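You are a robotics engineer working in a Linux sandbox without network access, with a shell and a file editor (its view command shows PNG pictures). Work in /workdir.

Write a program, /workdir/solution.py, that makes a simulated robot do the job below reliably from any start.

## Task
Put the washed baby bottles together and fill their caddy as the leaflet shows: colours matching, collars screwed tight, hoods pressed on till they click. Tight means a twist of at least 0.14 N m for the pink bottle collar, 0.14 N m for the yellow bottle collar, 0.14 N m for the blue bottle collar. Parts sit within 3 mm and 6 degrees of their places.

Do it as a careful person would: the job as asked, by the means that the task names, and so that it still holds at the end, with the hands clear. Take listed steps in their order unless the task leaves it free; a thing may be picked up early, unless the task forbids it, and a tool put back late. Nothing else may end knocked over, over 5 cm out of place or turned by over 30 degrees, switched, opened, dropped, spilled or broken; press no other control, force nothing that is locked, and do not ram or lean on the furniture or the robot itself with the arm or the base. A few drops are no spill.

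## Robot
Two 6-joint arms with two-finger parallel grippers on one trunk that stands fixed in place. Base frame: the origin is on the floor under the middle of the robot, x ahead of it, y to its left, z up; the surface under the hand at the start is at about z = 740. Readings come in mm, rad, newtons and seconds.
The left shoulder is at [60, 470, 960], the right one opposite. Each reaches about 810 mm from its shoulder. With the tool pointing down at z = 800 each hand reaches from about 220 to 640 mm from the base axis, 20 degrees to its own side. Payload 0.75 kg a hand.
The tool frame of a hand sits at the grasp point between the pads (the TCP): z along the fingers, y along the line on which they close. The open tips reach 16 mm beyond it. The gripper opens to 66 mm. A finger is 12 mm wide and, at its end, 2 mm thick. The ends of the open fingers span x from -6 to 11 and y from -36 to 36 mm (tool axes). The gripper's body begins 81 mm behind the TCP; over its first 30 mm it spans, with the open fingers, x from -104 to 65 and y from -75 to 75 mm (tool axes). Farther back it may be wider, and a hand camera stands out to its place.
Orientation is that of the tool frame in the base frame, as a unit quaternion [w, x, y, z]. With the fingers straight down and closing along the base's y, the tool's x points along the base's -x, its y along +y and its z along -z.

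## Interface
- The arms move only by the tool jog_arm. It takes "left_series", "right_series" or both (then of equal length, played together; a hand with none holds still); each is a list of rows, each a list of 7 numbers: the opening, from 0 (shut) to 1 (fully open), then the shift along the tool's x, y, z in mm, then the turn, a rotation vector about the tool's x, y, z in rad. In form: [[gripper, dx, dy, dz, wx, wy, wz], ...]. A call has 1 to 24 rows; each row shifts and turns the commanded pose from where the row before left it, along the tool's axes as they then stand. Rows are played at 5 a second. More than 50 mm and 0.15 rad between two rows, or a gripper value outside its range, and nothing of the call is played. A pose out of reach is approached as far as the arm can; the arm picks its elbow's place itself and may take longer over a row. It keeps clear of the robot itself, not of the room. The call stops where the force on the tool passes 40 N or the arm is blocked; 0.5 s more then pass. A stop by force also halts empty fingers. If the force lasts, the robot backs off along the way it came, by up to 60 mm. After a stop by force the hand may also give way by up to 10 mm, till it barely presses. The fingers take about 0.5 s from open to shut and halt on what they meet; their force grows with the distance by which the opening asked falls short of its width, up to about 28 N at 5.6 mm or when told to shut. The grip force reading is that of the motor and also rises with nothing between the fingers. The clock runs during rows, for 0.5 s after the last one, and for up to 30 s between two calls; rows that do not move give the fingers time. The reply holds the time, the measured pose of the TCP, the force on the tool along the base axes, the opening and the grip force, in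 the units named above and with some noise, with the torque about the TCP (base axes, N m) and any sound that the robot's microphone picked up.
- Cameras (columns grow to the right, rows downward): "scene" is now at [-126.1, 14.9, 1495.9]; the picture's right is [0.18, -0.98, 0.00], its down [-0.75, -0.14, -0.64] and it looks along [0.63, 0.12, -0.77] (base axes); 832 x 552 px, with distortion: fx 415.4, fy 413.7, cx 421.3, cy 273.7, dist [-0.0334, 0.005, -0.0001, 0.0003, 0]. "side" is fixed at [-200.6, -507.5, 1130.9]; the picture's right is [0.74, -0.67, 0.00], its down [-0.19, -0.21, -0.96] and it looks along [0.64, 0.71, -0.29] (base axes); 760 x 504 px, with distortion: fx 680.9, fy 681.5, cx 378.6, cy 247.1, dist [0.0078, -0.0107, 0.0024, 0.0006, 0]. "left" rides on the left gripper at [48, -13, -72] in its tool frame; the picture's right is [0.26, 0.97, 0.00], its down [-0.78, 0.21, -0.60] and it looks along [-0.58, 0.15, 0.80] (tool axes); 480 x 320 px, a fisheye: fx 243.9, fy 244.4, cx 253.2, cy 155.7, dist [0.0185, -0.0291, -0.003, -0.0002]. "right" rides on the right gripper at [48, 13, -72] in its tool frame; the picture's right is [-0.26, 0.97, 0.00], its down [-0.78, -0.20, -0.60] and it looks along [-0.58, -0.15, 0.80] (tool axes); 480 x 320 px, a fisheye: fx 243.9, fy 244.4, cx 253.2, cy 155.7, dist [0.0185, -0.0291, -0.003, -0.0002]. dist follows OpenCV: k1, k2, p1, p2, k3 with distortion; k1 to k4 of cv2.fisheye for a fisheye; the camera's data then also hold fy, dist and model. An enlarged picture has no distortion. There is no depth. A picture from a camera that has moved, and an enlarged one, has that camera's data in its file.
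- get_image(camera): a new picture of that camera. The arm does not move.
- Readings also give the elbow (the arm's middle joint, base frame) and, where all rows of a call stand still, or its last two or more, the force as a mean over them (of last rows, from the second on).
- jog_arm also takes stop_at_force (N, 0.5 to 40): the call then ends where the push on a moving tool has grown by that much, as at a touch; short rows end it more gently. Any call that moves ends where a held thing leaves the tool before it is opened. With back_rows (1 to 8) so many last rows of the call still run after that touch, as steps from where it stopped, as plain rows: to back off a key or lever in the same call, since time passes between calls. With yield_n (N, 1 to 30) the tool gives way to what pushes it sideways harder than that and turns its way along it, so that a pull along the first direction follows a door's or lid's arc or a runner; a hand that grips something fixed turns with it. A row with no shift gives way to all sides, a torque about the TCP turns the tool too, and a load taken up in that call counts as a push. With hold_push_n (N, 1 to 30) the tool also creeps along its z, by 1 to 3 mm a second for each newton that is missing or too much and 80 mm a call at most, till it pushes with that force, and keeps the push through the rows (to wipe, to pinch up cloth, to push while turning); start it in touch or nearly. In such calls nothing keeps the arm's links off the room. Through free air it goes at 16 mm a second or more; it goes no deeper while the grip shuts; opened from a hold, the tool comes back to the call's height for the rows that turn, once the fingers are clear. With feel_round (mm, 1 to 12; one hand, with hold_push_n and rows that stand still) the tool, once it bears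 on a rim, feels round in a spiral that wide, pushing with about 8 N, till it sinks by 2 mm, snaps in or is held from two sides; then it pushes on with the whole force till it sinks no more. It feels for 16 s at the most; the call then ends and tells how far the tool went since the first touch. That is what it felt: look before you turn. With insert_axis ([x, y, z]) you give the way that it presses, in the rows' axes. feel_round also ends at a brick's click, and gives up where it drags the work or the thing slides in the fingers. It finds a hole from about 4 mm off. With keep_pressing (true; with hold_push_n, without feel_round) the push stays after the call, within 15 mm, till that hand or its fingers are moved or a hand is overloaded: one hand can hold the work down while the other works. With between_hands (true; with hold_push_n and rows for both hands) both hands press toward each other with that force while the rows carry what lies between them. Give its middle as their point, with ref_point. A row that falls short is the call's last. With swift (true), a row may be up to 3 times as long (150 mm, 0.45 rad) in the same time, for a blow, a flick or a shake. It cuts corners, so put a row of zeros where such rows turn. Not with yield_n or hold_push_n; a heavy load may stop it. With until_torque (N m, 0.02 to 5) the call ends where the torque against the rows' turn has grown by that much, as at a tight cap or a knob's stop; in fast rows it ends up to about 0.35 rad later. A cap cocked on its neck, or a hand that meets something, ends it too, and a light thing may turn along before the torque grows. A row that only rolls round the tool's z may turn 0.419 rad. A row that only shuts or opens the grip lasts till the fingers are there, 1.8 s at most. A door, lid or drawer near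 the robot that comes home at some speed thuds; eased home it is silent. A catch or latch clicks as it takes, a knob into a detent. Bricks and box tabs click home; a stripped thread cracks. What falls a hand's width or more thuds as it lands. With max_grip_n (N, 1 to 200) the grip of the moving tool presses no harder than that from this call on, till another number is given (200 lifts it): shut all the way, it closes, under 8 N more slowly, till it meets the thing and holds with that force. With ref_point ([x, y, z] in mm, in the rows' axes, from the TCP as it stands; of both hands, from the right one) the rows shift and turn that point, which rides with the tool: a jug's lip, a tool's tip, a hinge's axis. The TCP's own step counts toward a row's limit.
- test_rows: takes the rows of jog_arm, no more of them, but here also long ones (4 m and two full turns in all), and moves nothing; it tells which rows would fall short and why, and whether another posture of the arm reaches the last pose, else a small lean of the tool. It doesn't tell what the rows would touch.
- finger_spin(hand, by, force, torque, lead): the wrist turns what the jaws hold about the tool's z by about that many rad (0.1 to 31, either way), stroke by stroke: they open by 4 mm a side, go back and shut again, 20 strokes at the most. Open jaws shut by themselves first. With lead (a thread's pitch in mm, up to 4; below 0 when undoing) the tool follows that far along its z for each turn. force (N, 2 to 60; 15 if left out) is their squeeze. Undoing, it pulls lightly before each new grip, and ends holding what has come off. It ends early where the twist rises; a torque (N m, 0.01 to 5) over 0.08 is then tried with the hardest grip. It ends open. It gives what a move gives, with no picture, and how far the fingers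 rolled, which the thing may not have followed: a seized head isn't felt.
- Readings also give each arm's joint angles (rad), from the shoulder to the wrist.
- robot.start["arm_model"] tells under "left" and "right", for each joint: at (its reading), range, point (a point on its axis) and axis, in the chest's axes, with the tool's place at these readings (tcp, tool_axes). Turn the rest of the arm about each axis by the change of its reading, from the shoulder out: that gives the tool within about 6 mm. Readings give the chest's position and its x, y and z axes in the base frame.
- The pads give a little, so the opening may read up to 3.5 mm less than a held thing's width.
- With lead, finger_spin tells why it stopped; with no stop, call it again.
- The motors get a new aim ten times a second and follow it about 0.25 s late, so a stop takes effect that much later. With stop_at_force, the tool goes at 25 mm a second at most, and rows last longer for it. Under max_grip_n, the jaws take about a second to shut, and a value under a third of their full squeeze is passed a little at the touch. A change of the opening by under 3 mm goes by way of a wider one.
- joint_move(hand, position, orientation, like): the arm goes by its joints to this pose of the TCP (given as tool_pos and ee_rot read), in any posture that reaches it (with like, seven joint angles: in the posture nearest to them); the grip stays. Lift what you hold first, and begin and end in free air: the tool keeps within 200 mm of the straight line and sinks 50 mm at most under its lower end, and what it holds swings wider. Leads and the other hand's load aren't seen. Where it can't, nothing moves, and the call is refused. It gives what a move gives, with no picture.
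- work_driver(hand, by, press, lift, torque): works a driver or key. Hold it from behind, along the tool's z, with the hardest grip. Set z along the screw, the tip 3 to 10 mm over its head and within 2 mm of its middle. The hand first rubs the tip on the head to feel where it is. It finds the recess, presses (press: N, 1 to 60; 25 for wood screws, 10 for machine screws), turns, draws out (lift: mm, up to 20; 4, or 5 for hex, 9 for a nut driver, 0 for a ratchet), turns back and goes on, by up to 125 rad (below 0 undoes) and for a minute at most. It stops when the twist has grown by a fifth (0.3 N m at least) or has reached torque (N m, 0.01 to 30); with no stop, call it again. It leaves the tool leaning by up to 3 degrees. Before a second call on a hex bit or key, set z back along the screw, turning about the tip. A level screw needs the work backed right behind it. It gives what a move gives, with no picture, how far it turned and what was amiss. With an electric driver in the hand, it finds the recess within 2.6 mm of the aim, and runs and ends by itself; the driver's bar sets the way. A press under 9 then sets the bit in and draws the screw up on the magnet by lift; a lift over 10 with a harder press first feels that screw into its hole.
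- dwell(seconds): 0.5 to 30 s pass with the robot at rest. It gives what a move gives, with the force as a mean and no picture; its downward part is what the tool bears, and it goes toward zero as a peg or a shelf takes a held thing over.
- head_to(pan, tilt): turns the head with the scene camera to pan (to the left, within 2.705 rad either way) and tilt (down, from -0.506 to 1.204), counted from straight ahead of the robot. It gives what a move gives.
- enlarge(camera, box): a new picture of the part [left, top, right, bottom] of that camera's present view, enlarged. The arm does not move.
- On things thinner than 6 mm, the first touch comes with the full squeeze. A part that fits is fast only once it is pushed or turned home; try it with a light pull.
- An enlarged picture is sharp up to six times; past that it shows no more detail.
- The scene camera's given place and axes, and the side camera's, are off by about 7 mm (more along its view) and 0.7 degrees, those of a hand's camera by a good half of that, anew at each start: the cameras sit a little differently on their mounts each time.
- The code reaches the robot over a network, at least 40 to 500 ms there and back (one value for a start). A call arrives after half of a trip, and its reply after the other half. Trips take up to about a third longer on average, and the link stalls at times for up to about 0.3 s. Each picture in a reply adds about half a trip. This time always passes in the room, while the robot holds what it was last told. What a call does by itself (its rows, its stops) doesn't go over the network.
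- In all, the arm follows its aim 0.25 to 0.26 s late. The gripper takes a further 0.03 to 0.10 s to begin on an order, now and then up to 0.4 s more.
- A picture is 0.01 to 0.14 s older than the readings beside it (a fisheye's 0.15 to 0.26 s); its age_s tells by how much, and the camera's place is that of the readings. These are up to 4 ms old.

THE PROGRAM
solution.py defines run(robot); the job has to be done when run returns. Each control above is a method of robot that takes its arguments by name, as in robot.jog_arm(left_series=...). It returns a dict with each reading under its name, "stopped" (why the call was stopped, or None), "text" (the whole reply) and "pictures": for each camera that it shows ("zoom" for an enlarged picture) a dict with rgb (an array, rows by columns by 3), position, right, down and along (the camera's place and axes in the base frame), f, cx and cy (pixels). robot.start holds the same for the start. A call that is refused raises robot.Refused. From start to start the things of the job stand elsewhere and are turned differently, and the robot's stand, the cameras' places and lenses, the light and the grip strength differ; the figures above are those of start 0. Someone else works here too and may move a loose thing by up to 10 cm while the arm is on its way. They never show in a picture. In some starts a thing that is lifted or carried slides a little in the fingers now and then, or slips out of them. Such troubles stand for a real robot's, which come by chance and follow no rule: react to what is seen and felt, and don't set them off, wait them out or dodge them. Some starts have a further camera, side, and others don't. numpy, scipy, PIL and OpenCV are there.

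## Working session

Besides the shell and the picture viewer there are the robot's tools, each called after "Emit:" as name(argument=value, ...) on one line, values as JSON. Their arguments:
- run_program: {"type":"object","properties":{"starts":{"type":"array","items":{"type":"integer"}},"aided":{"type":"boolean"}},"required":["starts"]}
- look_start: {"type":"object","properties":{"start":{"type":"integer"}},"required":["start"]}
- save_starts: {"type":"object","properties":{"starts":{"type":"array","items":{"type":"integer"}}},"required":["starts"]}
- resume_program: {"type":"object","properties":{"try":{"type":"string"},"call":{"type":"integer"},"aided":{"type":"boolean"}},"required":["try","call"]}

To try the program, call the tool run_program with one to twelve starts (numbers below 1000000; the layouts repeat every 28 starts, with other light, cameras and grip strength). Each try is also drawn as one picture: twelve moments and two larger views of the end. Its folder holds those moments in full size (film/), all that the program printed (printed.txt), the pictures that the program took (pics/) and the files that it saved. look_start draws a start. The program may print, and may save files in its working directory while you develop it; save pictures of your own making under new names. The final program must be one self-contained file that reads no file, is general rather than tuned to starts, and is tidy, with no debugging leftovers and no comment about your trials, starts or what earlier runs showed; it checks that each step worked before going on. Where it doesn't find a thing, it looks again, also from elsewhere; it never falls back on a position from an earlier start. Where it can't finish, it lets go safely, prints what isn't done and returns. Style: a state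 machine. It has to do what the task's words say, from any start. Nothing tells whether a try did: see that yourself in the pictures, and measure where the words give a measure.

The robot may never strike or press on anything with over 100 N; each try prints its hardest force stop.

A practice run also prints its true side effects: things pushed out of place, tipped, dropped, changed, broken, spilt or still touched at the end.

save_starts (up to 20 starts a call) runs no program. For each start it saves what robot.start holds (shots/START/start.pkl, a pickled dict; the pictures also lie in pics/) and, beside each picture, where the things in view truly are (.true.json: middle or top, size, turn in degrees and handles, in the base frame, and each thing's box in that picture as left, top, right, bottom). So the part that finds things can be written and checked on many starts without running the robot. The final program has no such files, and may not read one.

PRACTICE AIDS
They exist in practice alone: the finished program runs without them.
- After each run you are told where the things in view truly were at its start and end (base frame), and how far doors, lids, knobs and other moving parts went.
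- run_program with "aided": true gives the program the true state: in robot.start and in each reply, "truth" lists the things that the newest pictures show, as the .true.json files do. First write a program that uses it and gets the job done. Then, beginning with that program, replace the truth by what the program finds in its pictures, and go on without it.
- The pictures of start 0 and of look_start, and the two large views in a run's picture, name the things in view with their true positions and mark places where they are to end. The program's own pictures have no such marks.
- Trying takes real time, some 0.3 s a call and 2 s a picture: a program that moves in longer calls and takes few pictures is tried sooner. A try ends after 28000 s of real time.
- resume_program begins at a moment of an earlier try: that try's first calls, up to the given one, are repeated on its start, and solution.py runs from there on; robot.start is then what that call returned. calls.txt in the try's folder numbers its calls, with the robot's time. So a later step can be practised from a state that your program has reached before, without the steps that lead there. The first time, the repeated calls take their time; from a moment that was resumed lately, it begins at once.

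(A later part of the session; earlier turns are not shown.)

Emit:
run_program(starts=[0], aided=true)

```text
start 0: the program ran to its end; ended at 6 s after 9 calls; force stops 0; side effects: none; picture: runs/003_start0/film.png
truly, at the start (base frame, mm): pink baby bottle middle [389.0, 485.0, 800.0], turned 87.0 degrees; bottle teat middle [336.0, 269.0, 760.0], turned 117.0 degrees; yellow baby bottle middle [474.0, 481.0, 800.0], turned 157.0 degrees; bottle teat middle [412.0, 178.0, 760.0], turned 99.0 degrees; blue baby bottle middle [304.0, 489.0, 800.0], turned -133.0 degrees; bottle teat middle [368.0, 57.0, 760.0], turned 98.0 degrees; teat brush middle [471.0, 419.0, 805.0], turned 87.0 degrees; pink bottle collar middle [586.0, -64.0, 751.0], turned 81.0 degrees; pink bottle hood middle [454.0, -150.0, 762.0], turned 73.0 degrees; yellow bottle collar middle [285.0, -25.0, 751.0], turned 72.0 degrees; yellow bottle hood middle [583.0, -138.0, 762.0], turned 94.0 degrees; blue bottle collar middle [448.0, -22.0, 751.0], turned 79.0 degrees; blue bottle hood middle [341.0, -157.0, 762.0], turned 74.0 degrees; bottle drying board middle [388.0, 465.0, 765.0], turned -93.0 degrees; baby bottle caddy middle [495.0, 175.0, 760.0], turned -90.0 degrees; juicer lid middle [350.0, -355.0, 782.0], turned 90.0 degrees
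truly, at the end (base frame, mm): pink baby bottle middle [389.0, 485.0, 800.0], turned 87.0 degrees; bottle teat middle [336.0, 269.0, 760.0], turned 117.0 degrees; yellow baby bottle middle [474.0, 481.0, 800.0], turned 157.0 degrees; bottle teat middle [412.0, 178.0, 760.0], turned 99.0 degrees; blue baby bottle middle [304.0, 489.0, 800.0], turned -133.0 degrees; bottle teat middle [368.0, 57.0, 760.0], turned 98.0 degrees; teat brush middle [471.0, 419.0, 805.0], turned 87.0 degrees; pink bottle collar middle [586.0, -64.0, 751.0], turned 81.0 degrees; pink bottle hood middle [454.0, -150.0, 762.0], turned 73.0 degrees; yellow bottle collar middle [285.0, -25.0, 751.0], turned 72.0 degrees; yellow bottle hood middle [583.0, -138.0, 762.0], turned 94.0 degrees; blue bottle collar middle [448.0, -22.0, 751.0], turned 79.0 degrees; blue bottle hood middle [341.0, -157.0, 762.0], turned 74.0 degrees; juicer lid middle [350.0, -355.0, 782.0], turned 90.0 degrees; bottle drying board middle [388.0, 465.0, 765.0], turned -93.0 degrees; juicer motor middle [470.0, -525.0, 802.0], turned -90.0 degrees
nd 0.244 rad; no clear posture reaches the last pose from here; it does with the tool turned by [0.0, -0.262, 0.0] rad about the base axes)', 'truth': [{'name': 'pink baby bottle', 'centre': [389.0, 485.0, 800.0], 'size': [52.0, 52.0, 105.0], 'yaw': 87.0, 'tilt': 180, 'foot_top_z': [748.0, 853.0]}, {'name': 'bottle teat', 'centre': [336.0, 269.0, 760.0], 'size': [37.0, 37.0, 39.0], 'yaw': 117.0, 'tilt': 0, 'foot_top_z': [740.0, 779.0]}, {'name': 'yellow baby bottle', 'centre': [474.0, 481.0, 800.0], 'size': [52.0, 52.0, 105.0], 'yaw': 157.0, 'tilt': 180, 'foot_top_z': [748.0, 853.0]}, {'name': 'bottle teat', 'centre': [412.0, 178.0, 760.0], 'size': [37.0, 37.0, 39.0], 'yaw':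 99.0, 'tilt': 0, 'foot_top_z': [740.0, 779.0]}, {'name': 'blue baby bottle', 'centre': [304.0, 489.0, 800.0], 'size': [52.0, 52.0, 105.0], 'yaw': -133.0, 'tilt': 180, 'foot_top_z': [748.0, 853.0]}, {'name': 'bottle teat', 'centre': [368.0, 57.0, 760.0], 'size': [37.0, 37.0, 39.0], 'yaw': 98.0, 'tilt': 0, 'foot_top_z': [740.0, 779.0]}, {'name': 'teat brush', 'centre': [471.0, 419.0, 805.0], 'size': [14.0, 14.0, 114.0], 'yaw': 87.0, 'tilt': 0, 'foot_top_z': [748.0, 862.0]}, {'name': 'pink bottle collar', 'centre': [586.0, -64.0, 751.0], 'size': [48.0, 48.0, 22.0], 'yaw': 81.0, 'tilt': 0, 'foot_top_z': [740.0, 761.0]}, {'name': 'pink bottle hood', 'centre': [454.0, -150.0, 762.0], 'size': [45.0, 45.0, 44.0], 'yaw': 73.0, 'tilt': 0, 'foot_top_z': [740.0, 784.0]}, {'name': 'yellow bottle collar', 'centre': [285.0, -25.0, 751.0], 'size': [48.0, 48.0, 22.0], 'yaw': 72.0, 'tilt': 0, 'foot_top_z': [740.0, 761.0]}, {'name': 'yellow bottle hood', 'centre': [583.0, -138.0, 762.0], 'size': [45.0, 45.0, 44.0], 'yaw': 94.0, 'tilt': 0, 'foot_top_z': [740.0, 784.0]}, {'name': 'blue bottle collar', 'centre': [448.0, -22.0, 751.0], 'size': [48.0, 48.0, 22.0], 'yaw': 79.0, 'tilt': 0, 'foot_top_z': [740.0, 761.0]}, {'name': 'blue bottle hood', 'centre': [341.0, -157.0, 762.0], 'size': [45.0, 45.0, 44.0], 'yaw': 74.0, 'tilt': 0, 'foot_top_z': [740.0, 784.0]}, {'name': 'juicer lid', 'centre': [350.0, -355.0, 782.0], 'size': [116.0, 116.0, 85.0], 'yaw': 90.0, 'tilt': 0, 'foot_top_z': [740.0, 825.0]}, {'name': 'bottle drying board', 'centre': [388.0, 465.0, 765.0], 'size': [130.0, 260.0, 50.0], 'yaw': -93.0, 'tilt': 0, 'foot_top_z': [740.0, 790.0]}, {'name': 'juicer motor', 'centre': [470.0, -525.0, 802.0], 'size': [126.0, 126.0, 125.0], 'yaw': -90.0, 'tilt': 0, 'foot_top_z': [740.0, 865.0]}],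 'pictures': {}}
```

```bash
cd /workdir; ls -R runs | head -70; cut -c1-400 runs/003_start0/printed.txt | head -90; cat runs/003_start0/calls.txt | cut -c1-200
```

```text
runs:
003_start0

runs/003_start0:
calls.txt
film
film.png
pics
printed.txt
solution.py

runs/003_start0/film:
00_0s.png
01_0s.png
02_0s.png
03_5s.png
04_5s.png
05_5s.png
06_5s.png
07_5s.png
08_5s.png
09_6s.png
10_6s.png
11_6s.png

runs/003_start0/pics:
000_left.json
000_left.png
000_right.json
000_right.png
000_scene.json
000_scene.png
000_side.json
000_side.png
003_zoom.json
003_zoom.png
004_zoom.json
004_zoom.png
005_zoom.json
005_zoom.png
006_zoom.json
006_zoom.png
007_zoom.json
007_zoom.png
009_left.json
009_left.png
t: 2.6
left_tool_pos: [356.3, 455.3, 1004.4]
left_ee_rot: [-0.006, 0.0, 1.0, 0.002]
left_contact_force: [1.1, 0.0, 1.3]
left_moment: [-0.03, 0.22, 0.0]
left_grip_width: 66.1
left_finger_force: 0.1
left_joint angles: [0.052, -0.178, 0.0, 1.957, -0.003, 1.375, 0.052]
left_elbow: [65.0, 470.0, 1266.0]
right_tool_pos: [289.4, -369.7, 1010.6]
right_ee_rot: [-0.003, -0.002, 1.0, -0.001]
right_contact_force: [6.6, 2.8, 0.8]
right_moment: [0.04, -0.31, 0.0]
right_grip_width: 66.1
right_finger_force: 0.0
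right_joint angles: [0.41, -0.34, 0.0, 2.086, 0.002, 1.401, 0.405]
right_elbow: [20.0, -486.9, 1263.0]
right joints allow a turn about the tool's z of: [2.618, -3.316]
chest position: [-0.0, 0.1, 959.9]
chest axes: [[1.0, 0.0, 0.0], [0.0, 1.0, 0.0], [0.0, 0.0, 1.0]]
head pan, tilt: [0.182, 0.873]
dict_keys(['stopped', 'text', 't', 'left_tool_pos', 'left_ee_rot', 'left_contact_force', 'left_moment', 'left_grip_width', 'left_finger_force', 'left_joint angles', 'left_elbow', 'right_tool_pos', 'right_ee_rot', 'right_contact_force', 'right_moment', 'right_grip_width', 'right_finger_force', 'right_joint angles', 'right_elbow', "right joints allow a turn about the tool's z of", 'chest position', 
t: 3.9
left_tool_pos: [356.3, 455.3, 1004.3]
left_ee_rot: [-0.006, 0.0, 1.0, 0.002]
left_contact_force: [0.8, 0.7, 1.4]
left_moment: [-0.05, 0.2, -0.02]
left_grip_width: 66.1
left_finger_force: 0.2
left_joint angles: [0.052, -0.178, 0.0, 1.957, -0.003, 1.375, 0.052]
left_elbow: [65.0, 470.0, 1266.0]
right_tool_pos: [288.9, -370.0, 1010.3]
right_ee_rot: [-0.003, -0.003, 1.0, -0.001]
right_contact_force: [6.4, 3.1, 1.3]
right_moment: [0.02, -0.27, 0.04]
right_grip_width: 66.1
right_finger_force: 0.1
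right_joint angles: [0.41, -0.34, 0.0, 2.087, 0.002, 1.403, 0.405]
right_elbow: [20.1, -488.1, 1263.2]
chest position: [-0.0, 0.1, 959.9]
chest axes: [[1.0, 0.0, 0.0], [0.0, 1.0, 0.0], [0.0, 0.0, 1.0]]
head pan, tilt: [0.201, 0.702] dict_keys([])
3.21 times; it has an f, cx and cy of its own {'position': array([-117.7,   18.1, 1510.7]), 'right': array([ 0.1988, -0.98  ,  0.    ]), 'down': array([-0.6323, -0.1283, -0.764 ]), 'along': array([ 0.7488,  0.1519, -0.6452]), 'f': 1331.5, 'cx': 274.7, 'cy': 400.6, 'age_s': 0.041} (550, 832, 3)
taken
{'stopped': None, 'text': 'left hand would fall short: row 2 (row 2: joint 2 at its end (1 is at the shoulder); short by 1.0 mm and 0.244 rad; no clear posture reaches the last pose from here; it does with the tool turned by [0.0, -0.262, 0.0] rad about the base axes)', 'left hand would fall short': 'row 2 (row 2: joint 2 at its end (1 is at the shoulder); short by 1.0 mm and 0.244 rad; no clear p
1 2.6 s jog_arm
2 3.9 s head_to
3 4.1 s enlarge
4 4.4 s enlarge
5 4.6 s enlarge
6 4.9 s enlarge
7 5.2 s enlarge
8 5.4 s get_image
9 5.7 s test_rows
```

View /workdir/runs/003_start0/pics/003_zoom.png

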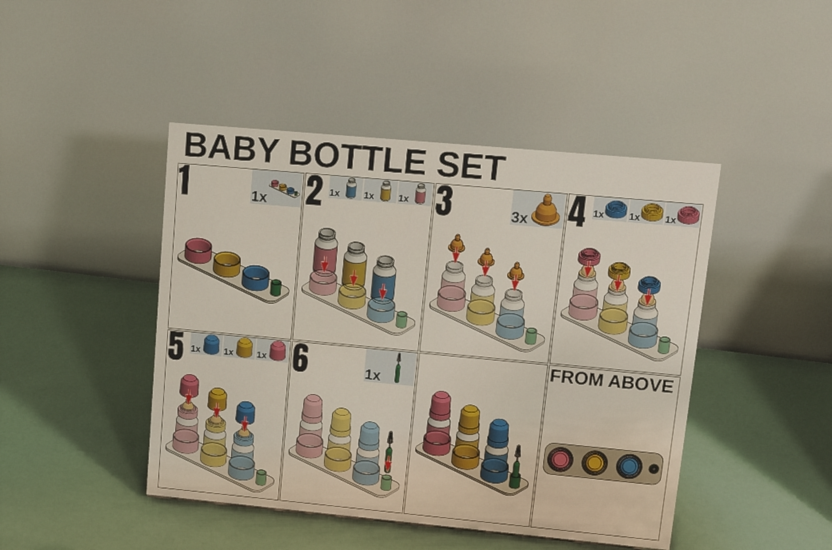

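```bash
cd /workdir; python3 -c "
from PIL import Image
import numpy as np
a=[np.array(Image.open(f'runs/003_start0/pics/00{i}_zoom.png').convert('RGB')) for i in (4,5,6,7)]
print([x.shape for x in a])
Image.fromarray(np.vstack([np.hstack(a[:2]),np.hstack(a[2:])])).save('tmp/a.png')"
```

```text
[(550, 832, 3), (550, 832, 3), (550, 832, 3), (550, 832, 3)]
```

View /workdir/tmp/a.png

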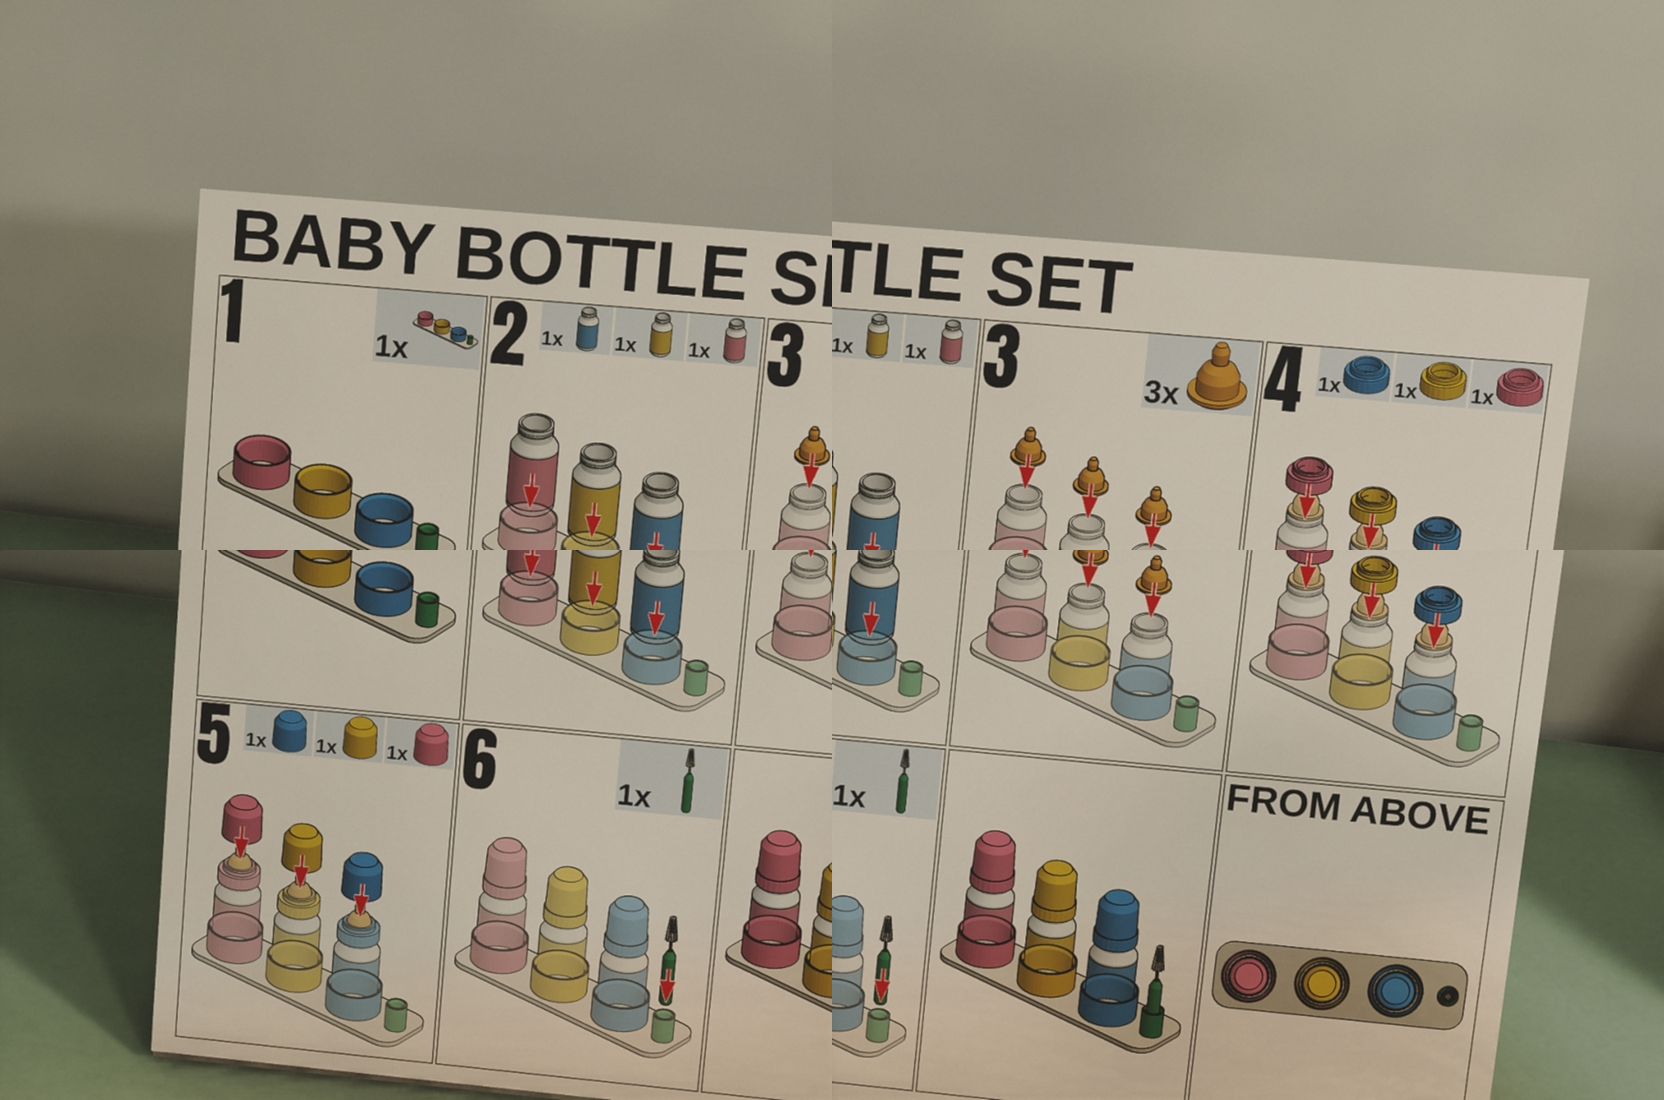

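View /workdir/runs/003_start0/film.png

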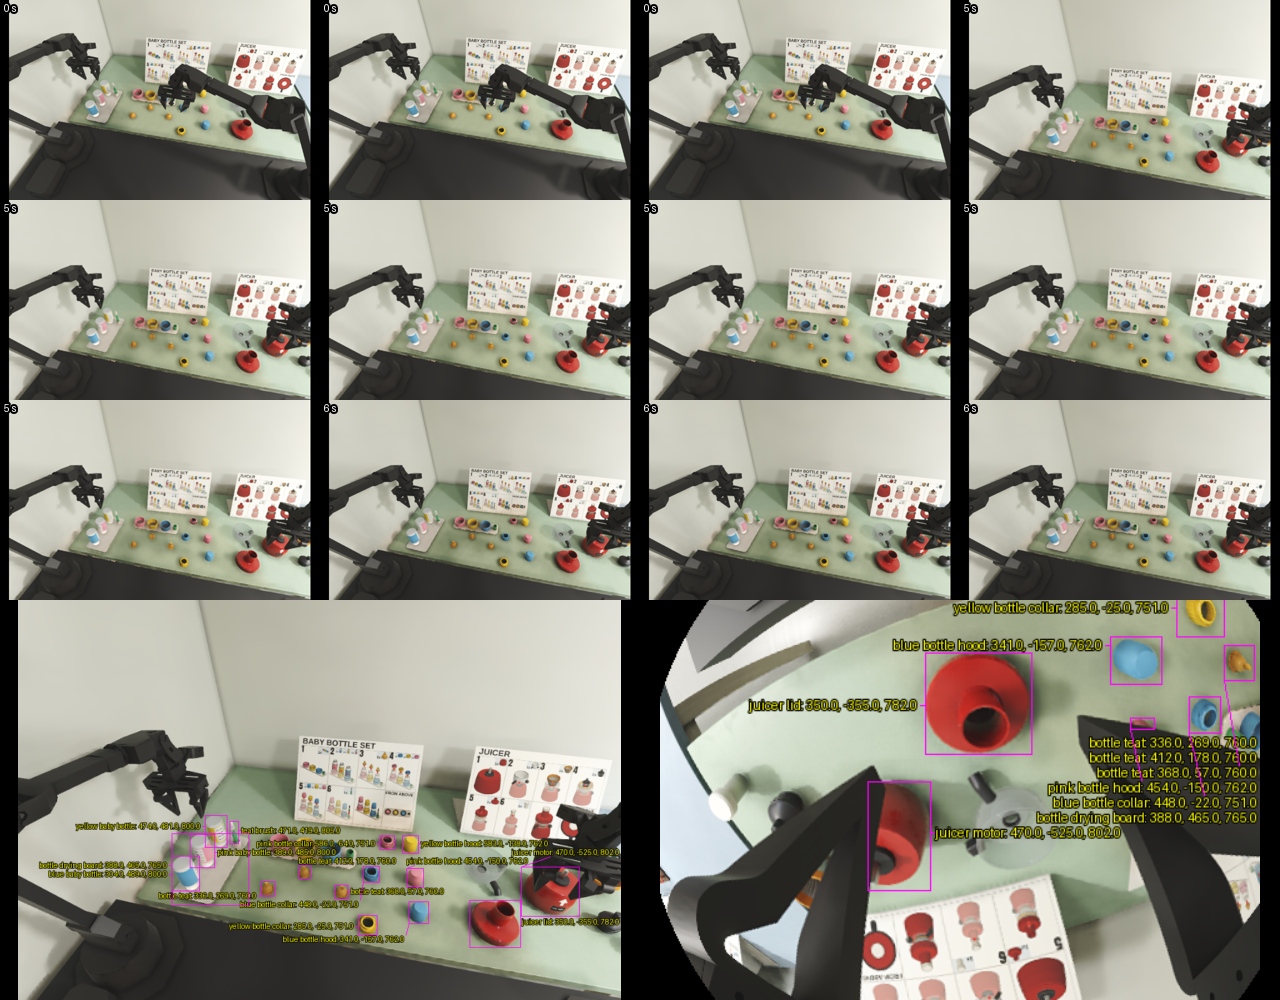

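```bash
cd /workdir
cat > solution.py <<'E'
import numpy as np, os, sys, time
from scipy.spatial.transform import Rotation as Rot
def Rq(q): return Rot.from_quat([q[1],q[2],q[3],q[0]]).as_matrix()
def run(robot):
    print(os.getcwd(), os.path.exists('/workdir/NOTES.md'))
    def show(tag,r,h='left'):
        print(tag, r['t'], r[h+'_tool_pos'], np.round(np.degrees(Rot.from_matrix(Rq(r[h+'_ee_rot'])@np.diag([-1,1,-1])).as_rotvec()),2), r[h+'_joint angles'], r[h+'_contact_force'], r['stopped'])
    show('start',robot.start)
    for i in range(3): show('zero',robot.jog_arm(left_series=[[1,0,0,0,0,0,0]]))
    for i in range(8): show('y-1',robot.jog_arm(left_series=[[1,0,-1,0,0,0,0]]))
    for i in range(8): show('y+1',robot.jog_arm(left_series=[[1,0,1,0,0,0,0]]))
    for i in range(8): show('x-1',robot.jog_arm(left_series=[[1,-1,0,0,0,0,0]]))
    for i in range(8): show('z-1',robot.jog_arm(left_series=[[1,0,0,-1,0,0,0]]))
    r=robot.joint_move(hand='left',position=[400,250,950],orientation=[0,0,1,0]); show('jm',r); print(r['text'])
    show('zero',robot.jog_arm(left_series=[[1,0,0,0,0,0,0]]))
    show('dwell',robot.dwell(seconds=1))
    r=robot.get_image(camera='left')
    r=robot.joint_move(hand='right',position=[300,-150,950],orientation=[0,0,1,0]); show('jm',r,'right')
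    r=robot.joint_move(hand='left',position=[520,200,860],orientation=[0,0,1,0]); show('jm',r)
    show('zero',robot.jog_arm(left_series=[[1,0,0,0,0,0,0]]))
    r=robot.get_image(camera='left')
    r=robot.enlarge(camera='left',box=[120,20,360,180]); print(r['text'],{k:v for k,v in r['pictures']['zoom'].items() if k!='rgb'})
    for b in ([100,200,250,300],[200,200,350,300],[320,240,470,340],[430,290,580,390],[560,290,710,390],[330,300,480,400]):
        robot.enlarge(camera='side',box=b)
    robot.enlarge(camera='side',box=[170,190,340,300])
    robot.enlarge(camera='scene',box=[200,210,350,340])
E
```

```text
(no output)
```

Emit:
run_program(starts=[0])

```text
start 0: the program ran to its end; ended at 41 s after 52 calls; force stops 0; side effects: none; picture: runs/004_start0/film.png
truly, at the start (base frame, mm): pink baby bottle middle [389.0, 485.0, 800.0], turned 87.0 degrees; bottle teat middle [336.0, 269.0, 760.0], turned 117.0 degrees; yellow baby bottle middle [474.0, 481.0, 800.0], turned 157.0 degrees; bottle teat middle [412.0, 178.0, 760.0], turned 99.0 degrees; blue baby bottle middle [304.0, 489.0, 800.0], turned -133.0 degrees; bottle teat middle [368.0, 57.0, 760.0], turned 98.0 degrees; teat brush middle [471.0, 419.0, 805.0], turned 87.0 degrees; pink bottle collar middle [586.0, -64.0, 751.0], turned 81.0 degrees; pink bottle hood middle [454.0, -150.0, 762.0], turned 73.0 degrees; yellow bottle collar middle [285.0, -25.0, 751.0], turned 72.0 degrees; yellow bottle hood middle [583.0, -138.0, 762.0], turned 94.0 degrees; blue bottle collar middle [448.0, -22.0, 751.0], turned 79.0 degrees; blue bottle hood middle [341.0, -157.0, 762.0], turned 74.0 degrees; bottle drying board middle [388.0, 465.0, 765.0], turned -93.0 degrees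; baby bottle caddy middle [495.0, 175.0, 760.0], turned -90.0 degrees; juicer lid middle [350.0, -355.0, 782.0], turned 90.0 degrees
truly, at the end (base frame, mm): pink baby bottle middle [389.0, 485.0, 800.0], turned 87.0 degrees; bottle teat middle [336.0, 269.0, 760.0], turned 117.0 degrees; yellow baby bottle middle [474.0, 481.0, 800.0], turned 157.0 degrees; bottle teat middle [412.0, 178.0, 760.0], turned 99.0 degrees; blue baby bottle middle [304.0, 489.0, 800.0], turned -133.0 degrees; bottle teat middle [368.0, 57.0, 760.0], turned 98.0 degrees; teat brush middle [471.0, 419.0, 805.0], turned 87.0 degrees; pink bottle collar middle [586.0, -64.0, 751.0], turned 81.0 degrees; pink bottle hood middle [454.0, -150.0, 762.0], turned 73.0 degrees; yellow bottle collar middle [285.0, -25.0, 751.0], turned 72.0 degrees; yellow bottle hood middle [583.0, -138.0, 762.0], turned 94.0 degrees; blue bottle collar middle [448.0, -22.0, 751.0], turned 79.0 degrees; blue bottle hood middle [341.0, -157.0, 762.0], turned 74.0 degrees; baby bottle caddy middle [495.0, 175.0, 760.0], turned -90.0 degrees; baby bottle leaflet middle [740.0, 65.0, 873.0], turned -87.0 degrees; juicer lid middle [350.0, -355.0, 782.0], turned 90.0 degrees
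54, 0.0, 1.93, 0.0, 1.379, 0.047] [-4.2, 0.6, -2.1] None
z-1 25.9 [362.9, 455.5, 1004.4] [0.11 0.92 0.  ] [0.049, -0.154, 0.0, 1.93, 0.0, 1.382, 0.047] [-3.9, 0.0, -2.1] None
z-1 26.8 [362.9, 455.7, 1006.3] [0.11 1.03 0.  ] [0.049, -0.154, 0.0, 1.923, 0.0, 1.389, 0.047] [-4.6, -0.6, -4.2] None
z-1 27.7 [362.9, 455.2, 1007.1] [0.11 1.15 0.  ] [0.049, -0.154, 0.0, 1.922, 0.0, 1.393, 0.047] [-2.9, 0.2, -4.1] None
z-1 28.5 [363.5, 455.5, 1008.8] [0.11 1.03 0.  ] [0.049, -0.154, 0.0, 1.916, 0.0, 1.398, 0.047] [-3.9, 0.1, -4.0] None
z-1 29.4 [363.6, 455.5, 1009.0] [0.11 1.03 0.  ] [0.049, -0.154, 0.0, 1.915, 0.0, 1.398, 0.047] [-3.2, 1.5, -4.1] None
z-1 30.3 [364.0, 455.3, 1010.1] [0.11 0.92 0.  ] [0.049, -0.154, 0.0, 1.911, 0.0, 1.4, 0.047] [-3.3, 0.8, -4.4] None
jm 31.7 [395.4, 253.5, 944.2] [ 0.57  1.15 -0.23] [0.572, 0.208, 0.0, 1.695, 0.002, 1.262, 0.567] [-6.0, 3.9, 0.2] None
t: 31.7
left_tool_pos: [395.4, 253.5, 944.2]
left_ee_rot: [-0.01, 0.002, 1.0, 0.005]
left_contact_force: [-6.0, 3.9, 0.2]
left_moment: [0.17, 0.21, -0.05]
left_grip_width: 66.1
left_finger_force: 0.1
left_joint angles: [0.572, 0.208, 0.0, 1.695, 0.002, 1.262, 0.567]
left_elbow: [161.1, 404.8, 1241.0]
right_tool_pos: [287.1, 24.1, 954.3]
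right_ee_rot: [-0.002, -0.003, 1.0, -0.008]
right_contact_force: [0.0, -0.2, 0.4]
right_moment: [0.02, 0.04, 0.04]
right_grip_width: 66.1
right_finger_force: 0.0
right_joint angles: [1.141, 0.747, 0.0, 0.775, -0.003, 1.637, 1.136]
right_elbow: [163.1, -245.1, 1140.0]
chest position: [-0.0, 0.1, 959.9]
chest axes: [[1.0, 0.0, 0.0], [0.0, 1.0, 0.0], [0.0, 0.0, 1.0]]
head pan, tilt: [0.182, 0.873]
zero 32.6 [395.8, 253.3, 944.1] [ 0.57  1.03 -0.23] [0.572, 0.208, 0.0, 1.693, 0.002, 1.262, 0.567] [-6.4, 3.8, 0.2] None
dwell 34.2 [396.2, 253.3, 944.5] [ 0.57  1.03 -0.23] [0.572, 0.208, 0.0, 1.693, 0.002, 1.262, 0.567] [-5.9, 3.1, 0.2] None
jm 36.4 [299.1, -149.8, 939.2] [-1.37  1.03 -0.11] [0.93, 0.218, 0.0, 1.695, 0.0, 1.258, 0.93] [7.6, 8.7, -0.1] None
jm 37.9 [515.8, 201.7, 852.8] [0.46 0.8  0.  ] [0.532, 0.738, 0.0, 1.136, 0.002, 1.285, 0.531] [-11.5, 6.6, 0.0] None
zero 38.8 [516.2, 201.5, 853.0] [0.46 0.8  0.  ] [0.532, 0.738, 0.0, 1.134, 0.002, 1.285, 0.531] [-10.7, 6.1, -0.1] None
1.61 times; it has an f, cx and cy of its own {'position': array([468.8, 188.5, 925.6]), 'right': array([-0.2557,  0.9667,  0.0107]), 'down': array([0.7842, 0.2009, 0.587 ]), 'along': array([ 0.5654,  0.1585, -0.8095]), 'f': 393.2, 'cx': 272.2, 'cy': 356.5, 'age_s': 0.19}
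```

```bash
cd /workdir; head -32 runs/004_start0/printed.txt | cut -c1-160; ls runs/004_start0/pics | grep png | tr '\n' ' '; cat > tmp/grid.py <<'E'
import sys, numpy as np
from PIL import Image, ImageDraw
# usage: grid.py out ncols width files...
out,nc,w=sys.argv[1],int(sys.argv[2]),int(sys.argv[3]); fs=sys.argv[4:]
ims=[Image.open(f).convert('RGB') for f in fs]
h=int(w*ims[0].size[1]/ims[0].size[0])
nr=(len(ims)+nc-1)//nc
G=Image.new('RGB',(nc*w,nr*h))
for i,(im,f) in enumerate(zip(ims,fs)):
    im=im.resize((w,h),Image.LANCZOS); ImageDraw.Draw(im).text((3,3),f.split('/')[-1][:-4],fill=(255,0,255))
    G.paste(im,((i%nc)*w,(i//nc)*h))
G.save(out)
E
python3 tmp/grid.py tmp/a.png 2 760 $(ls runs/004_start0/pics/*zoom.png | sed -n 2,7p);  python3 tmp/grid.py tmp/b.png 2 720 $(ls runs/004_start0/pics/*zoom.png | sed -n '1p;8,9p') $(ls runs/004_start0/pics/*left.png | sed -n '2,3p')
```

```text
/workdir/runs/004_start0 True
start 0.0 [356.2, 455.2, 1004.5] [0.   0.69 0.  ] [0.049, -0.178, 0.0, 1.957, 0.0, 1.377, 0.049] [1.4, 0.3, 0.7] None
zero 0.8 [356.2, 455.5, 1004.4] [0.23 0.69 0.11] [0.051, -0.178, 0.0, 1.957, -0.003, 1.377, 0.052] [1.2, 0.1, 1.5] None
zero 1.7 [356.2, 455.5, 1004.4] [0.23 0.69 0.11] [0.051, -0.178, 0.0, 1.957, -0.003, 1.375, 0.052] [0.9, 0.8, 1.6] None
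zero 2.6 [356.3, 455.5, 1004.4] [0.23 0.69 0.11] [0.051, -0.178, 0.0, 1.957, -0.003, 1.375, 0.052] [0.3, 0.3, 0.7] None
y-1 3.4 [355.9, 454.7, 1004.3] [0.23 0.69 0.11] [0.054, -0.178, 0.0, 1.957, -0.003, 1.375, 0.054] [4.0, 0.4, 2.9] None
y-1 4.3 [355.9, 453.9, 1004.1] [0.23 0.69 0.11] [0.058, -0.178, 0.0, 1.957, -0.003, 1.375, 0.058] [2.6, 0.0, 1.8] None
y-1 5.2 [355.9, 453.1, 1004.1] [0.23 0.69 0.  ] [0.059, -0.178, 0.0, 1.957, -0.003, 1.375, 0.059] [3.4, 0.0, 1.6] None
y-1 6.0 [355.8, 452.1, 1004.2] [0.23 0.69 0.11] [0.063, -0.178, 0.0, 1.958, -0.003, 1.375, 0.063] [2.8, 0.2, 2.1] None
y-1 6.9 [355.8, 450.1, 1004.1] [0.23 0.69 0.11] [0.07, -0.178, 0.0, 1.958, -0.003, 1.375, 0.07] [3.2, -0.1, 1.9] None
y-1 7.8 [355.7, 449.7, 1004.0] [0.23 0.69 0.11] [0.07, -0.178, 0.0, 1.958, -0.003, 1.375, 0.072] [-0.4, 0.1, 0.6] None
y-1 8.6 [355.7, 449.4, 1003.9] [0.23 0.69 0.11] [0.072, -0.178, 0.0, 1.958, -0.003, 1.375, 0.073] [0.3, 0.0, 1.3] None
y-1 9.5 [355.8, 449.1, 1003.9] [0.23 0.69 0.11] [0.073, -0.178, 0.0, 1.958, -0.003, 1.375, 0.075] [-1.0, 0.3, -1.3] None
y+1 10.3 [355.8, 449.0, 1004.0] [0.23 0.57 0.11] [0.073, -0.178, 0.0, 1.958, -0.003, 1.375, 0.075] [-1.1, 0.1, -0.4] None
y+1 11.2 [355.8, 449.0, 1004.0] [0.23 0.57 0.11] [0.073, -0.178, 0.0, 1.958, -0.003, 1.375, 0.075] [-0.5, 0.3, -0.5] None
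y+1 12.1 [355.9, 449.7, 1004.1] [0.23 0.57 0.  ] [0.07, -0.178, 0.0, 1.958, -0.003, 1.375, 0.072] [-2.7, -0.4, -1.2] None
y+1 12.9 [356.0, 450.4, 1004.1] [0.23 0.57 0.  ] [0.07, -0.178, 0.0, 1.957, -0.003, 1.375, 0.07] [0.5, -0.8, -0.1] None
y+1 13.8 [356.0, 451.7, 1004.2] [0.23 0.57 0.  ] [0.065, -0.178, 0.0, 1.957, -0.003, 1.375, 0.065] [0.6, -0.6, -0.3] None
y+1 14.7 [356.0, 452.1, 1004.2] [0.23 0.57 0.  ] [0.063, -0.178, 0.0, 1.957, -0.003, 1.375, 0.063] [0.7, -0.5, -0.4] None
y+1 15.5 [356.0, 452.5, 1004.2] [0.23 0.57 0.  ] [0.061, -0.178, 0.0, 1.957, -0.003, 1.375, 0.061] [-0.8, -0.5, -0.9] None
y+1 16.4 [356.1, 454.3, 1004.0] [0.23 0.57 0.  ] [0.056, -0.178, 0.0, 1.958, -0.003, 1.375, 0.056] [2.4, -1.0, 1.2] None
x-1 17.3 [356.1, 454.6, 1003.9] [0.23 0.57 0.  ] [0.054, -0.178, 0.0, 1.958, -0.003, 1.375, 0.054] [2.2, -0.4, 1.1] None
x-1 18.1 [356.2, 454.7, 1003.6] [0.23 0.69 0.  ] [0.054, -0.178, 0.0, 1.958, -0.003, 1.375, 0.054] [-5.4, 0.1, -1.4] None
x-1 19.0 [357.4, 454.4, 1003.6] [0.34 0.69 0.  ] [0.054, -0.175, 0.0, 1.953, -0.003, 1.374, 0.054] [-6.1, -0.5, -2.6] None
x-1 19.9 [358.4, 454.4, 1004.0] [0.34 0.57 0.  ] [0.054, -0.171, 0.0, 1.95, -0.003, 1.375, 0.054] [-7.5, 0.5, -2.8] None
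x-1 20.7 [359.9, 454.2, 1004.3] [0.23 0.57 0.  ] [0.054, -0.168, 0.0, 1.946, -0.003, 1.375, 0.054] [-6.4, 0.3, -3.0] None
x-1 21.6 [361.0, 455.0, 1004.5] [0.11 0.69 0.  ] [0.051, -0.162, 0.0, 1.941, -0.002, 1.377, 0.049] [-6.4, -0.2, -2.3] None
x-1 22.5 [361.4, 455.5, 1003.9] [0.11 0.8  0.  ] [0.049, -0.159, 0.0, 1.939, 0.0, 1.377, 0.047] [-6.7, -0.5, -3.8] None
x-1 23.3 [361.7, 455.5, 1003.3] [0.11 0.92 0.  ] [0.049, -0.157, 0.0, 1.937, 0.0, 1.377, 0.047] [-6.7, -0.1, -1.7] None
z-1 24.2 [363.0, 455.6, 1004.6] [0.11 0.69 0.  ] [0.049, -0.157, 0.0, 1.932, 0.0, 1.377, 0.047] [-6.8, 0.3, -3.7] None
z-1 25.1 [363.5, 455.6, 1004.4] [0.11 0.69 0.  ] [0.049, -0.154, 0.0, 1.93, 0.0, 1.379, 0.047] [-4.2, 0.6, -2.1] None
z-1 25.9 [362.9, 455.5, 1004.4] [0.11 0.92 0.  ] [0.049, -0.154, 0.0, 1.93, 0.0, 1.382, 0.047] [-3.9, 0.0, -2.1] None
000_left.png 000_right.png 000_scene.png 000_side.png 045_left.png 050_left.png 051_zoom.png 052_zoom.png 053_zoom.png 054_zoom.png 055_zoom.png 056_zoom.png 057_zoom.png 058_zoom.png 059_zoom.png 
```

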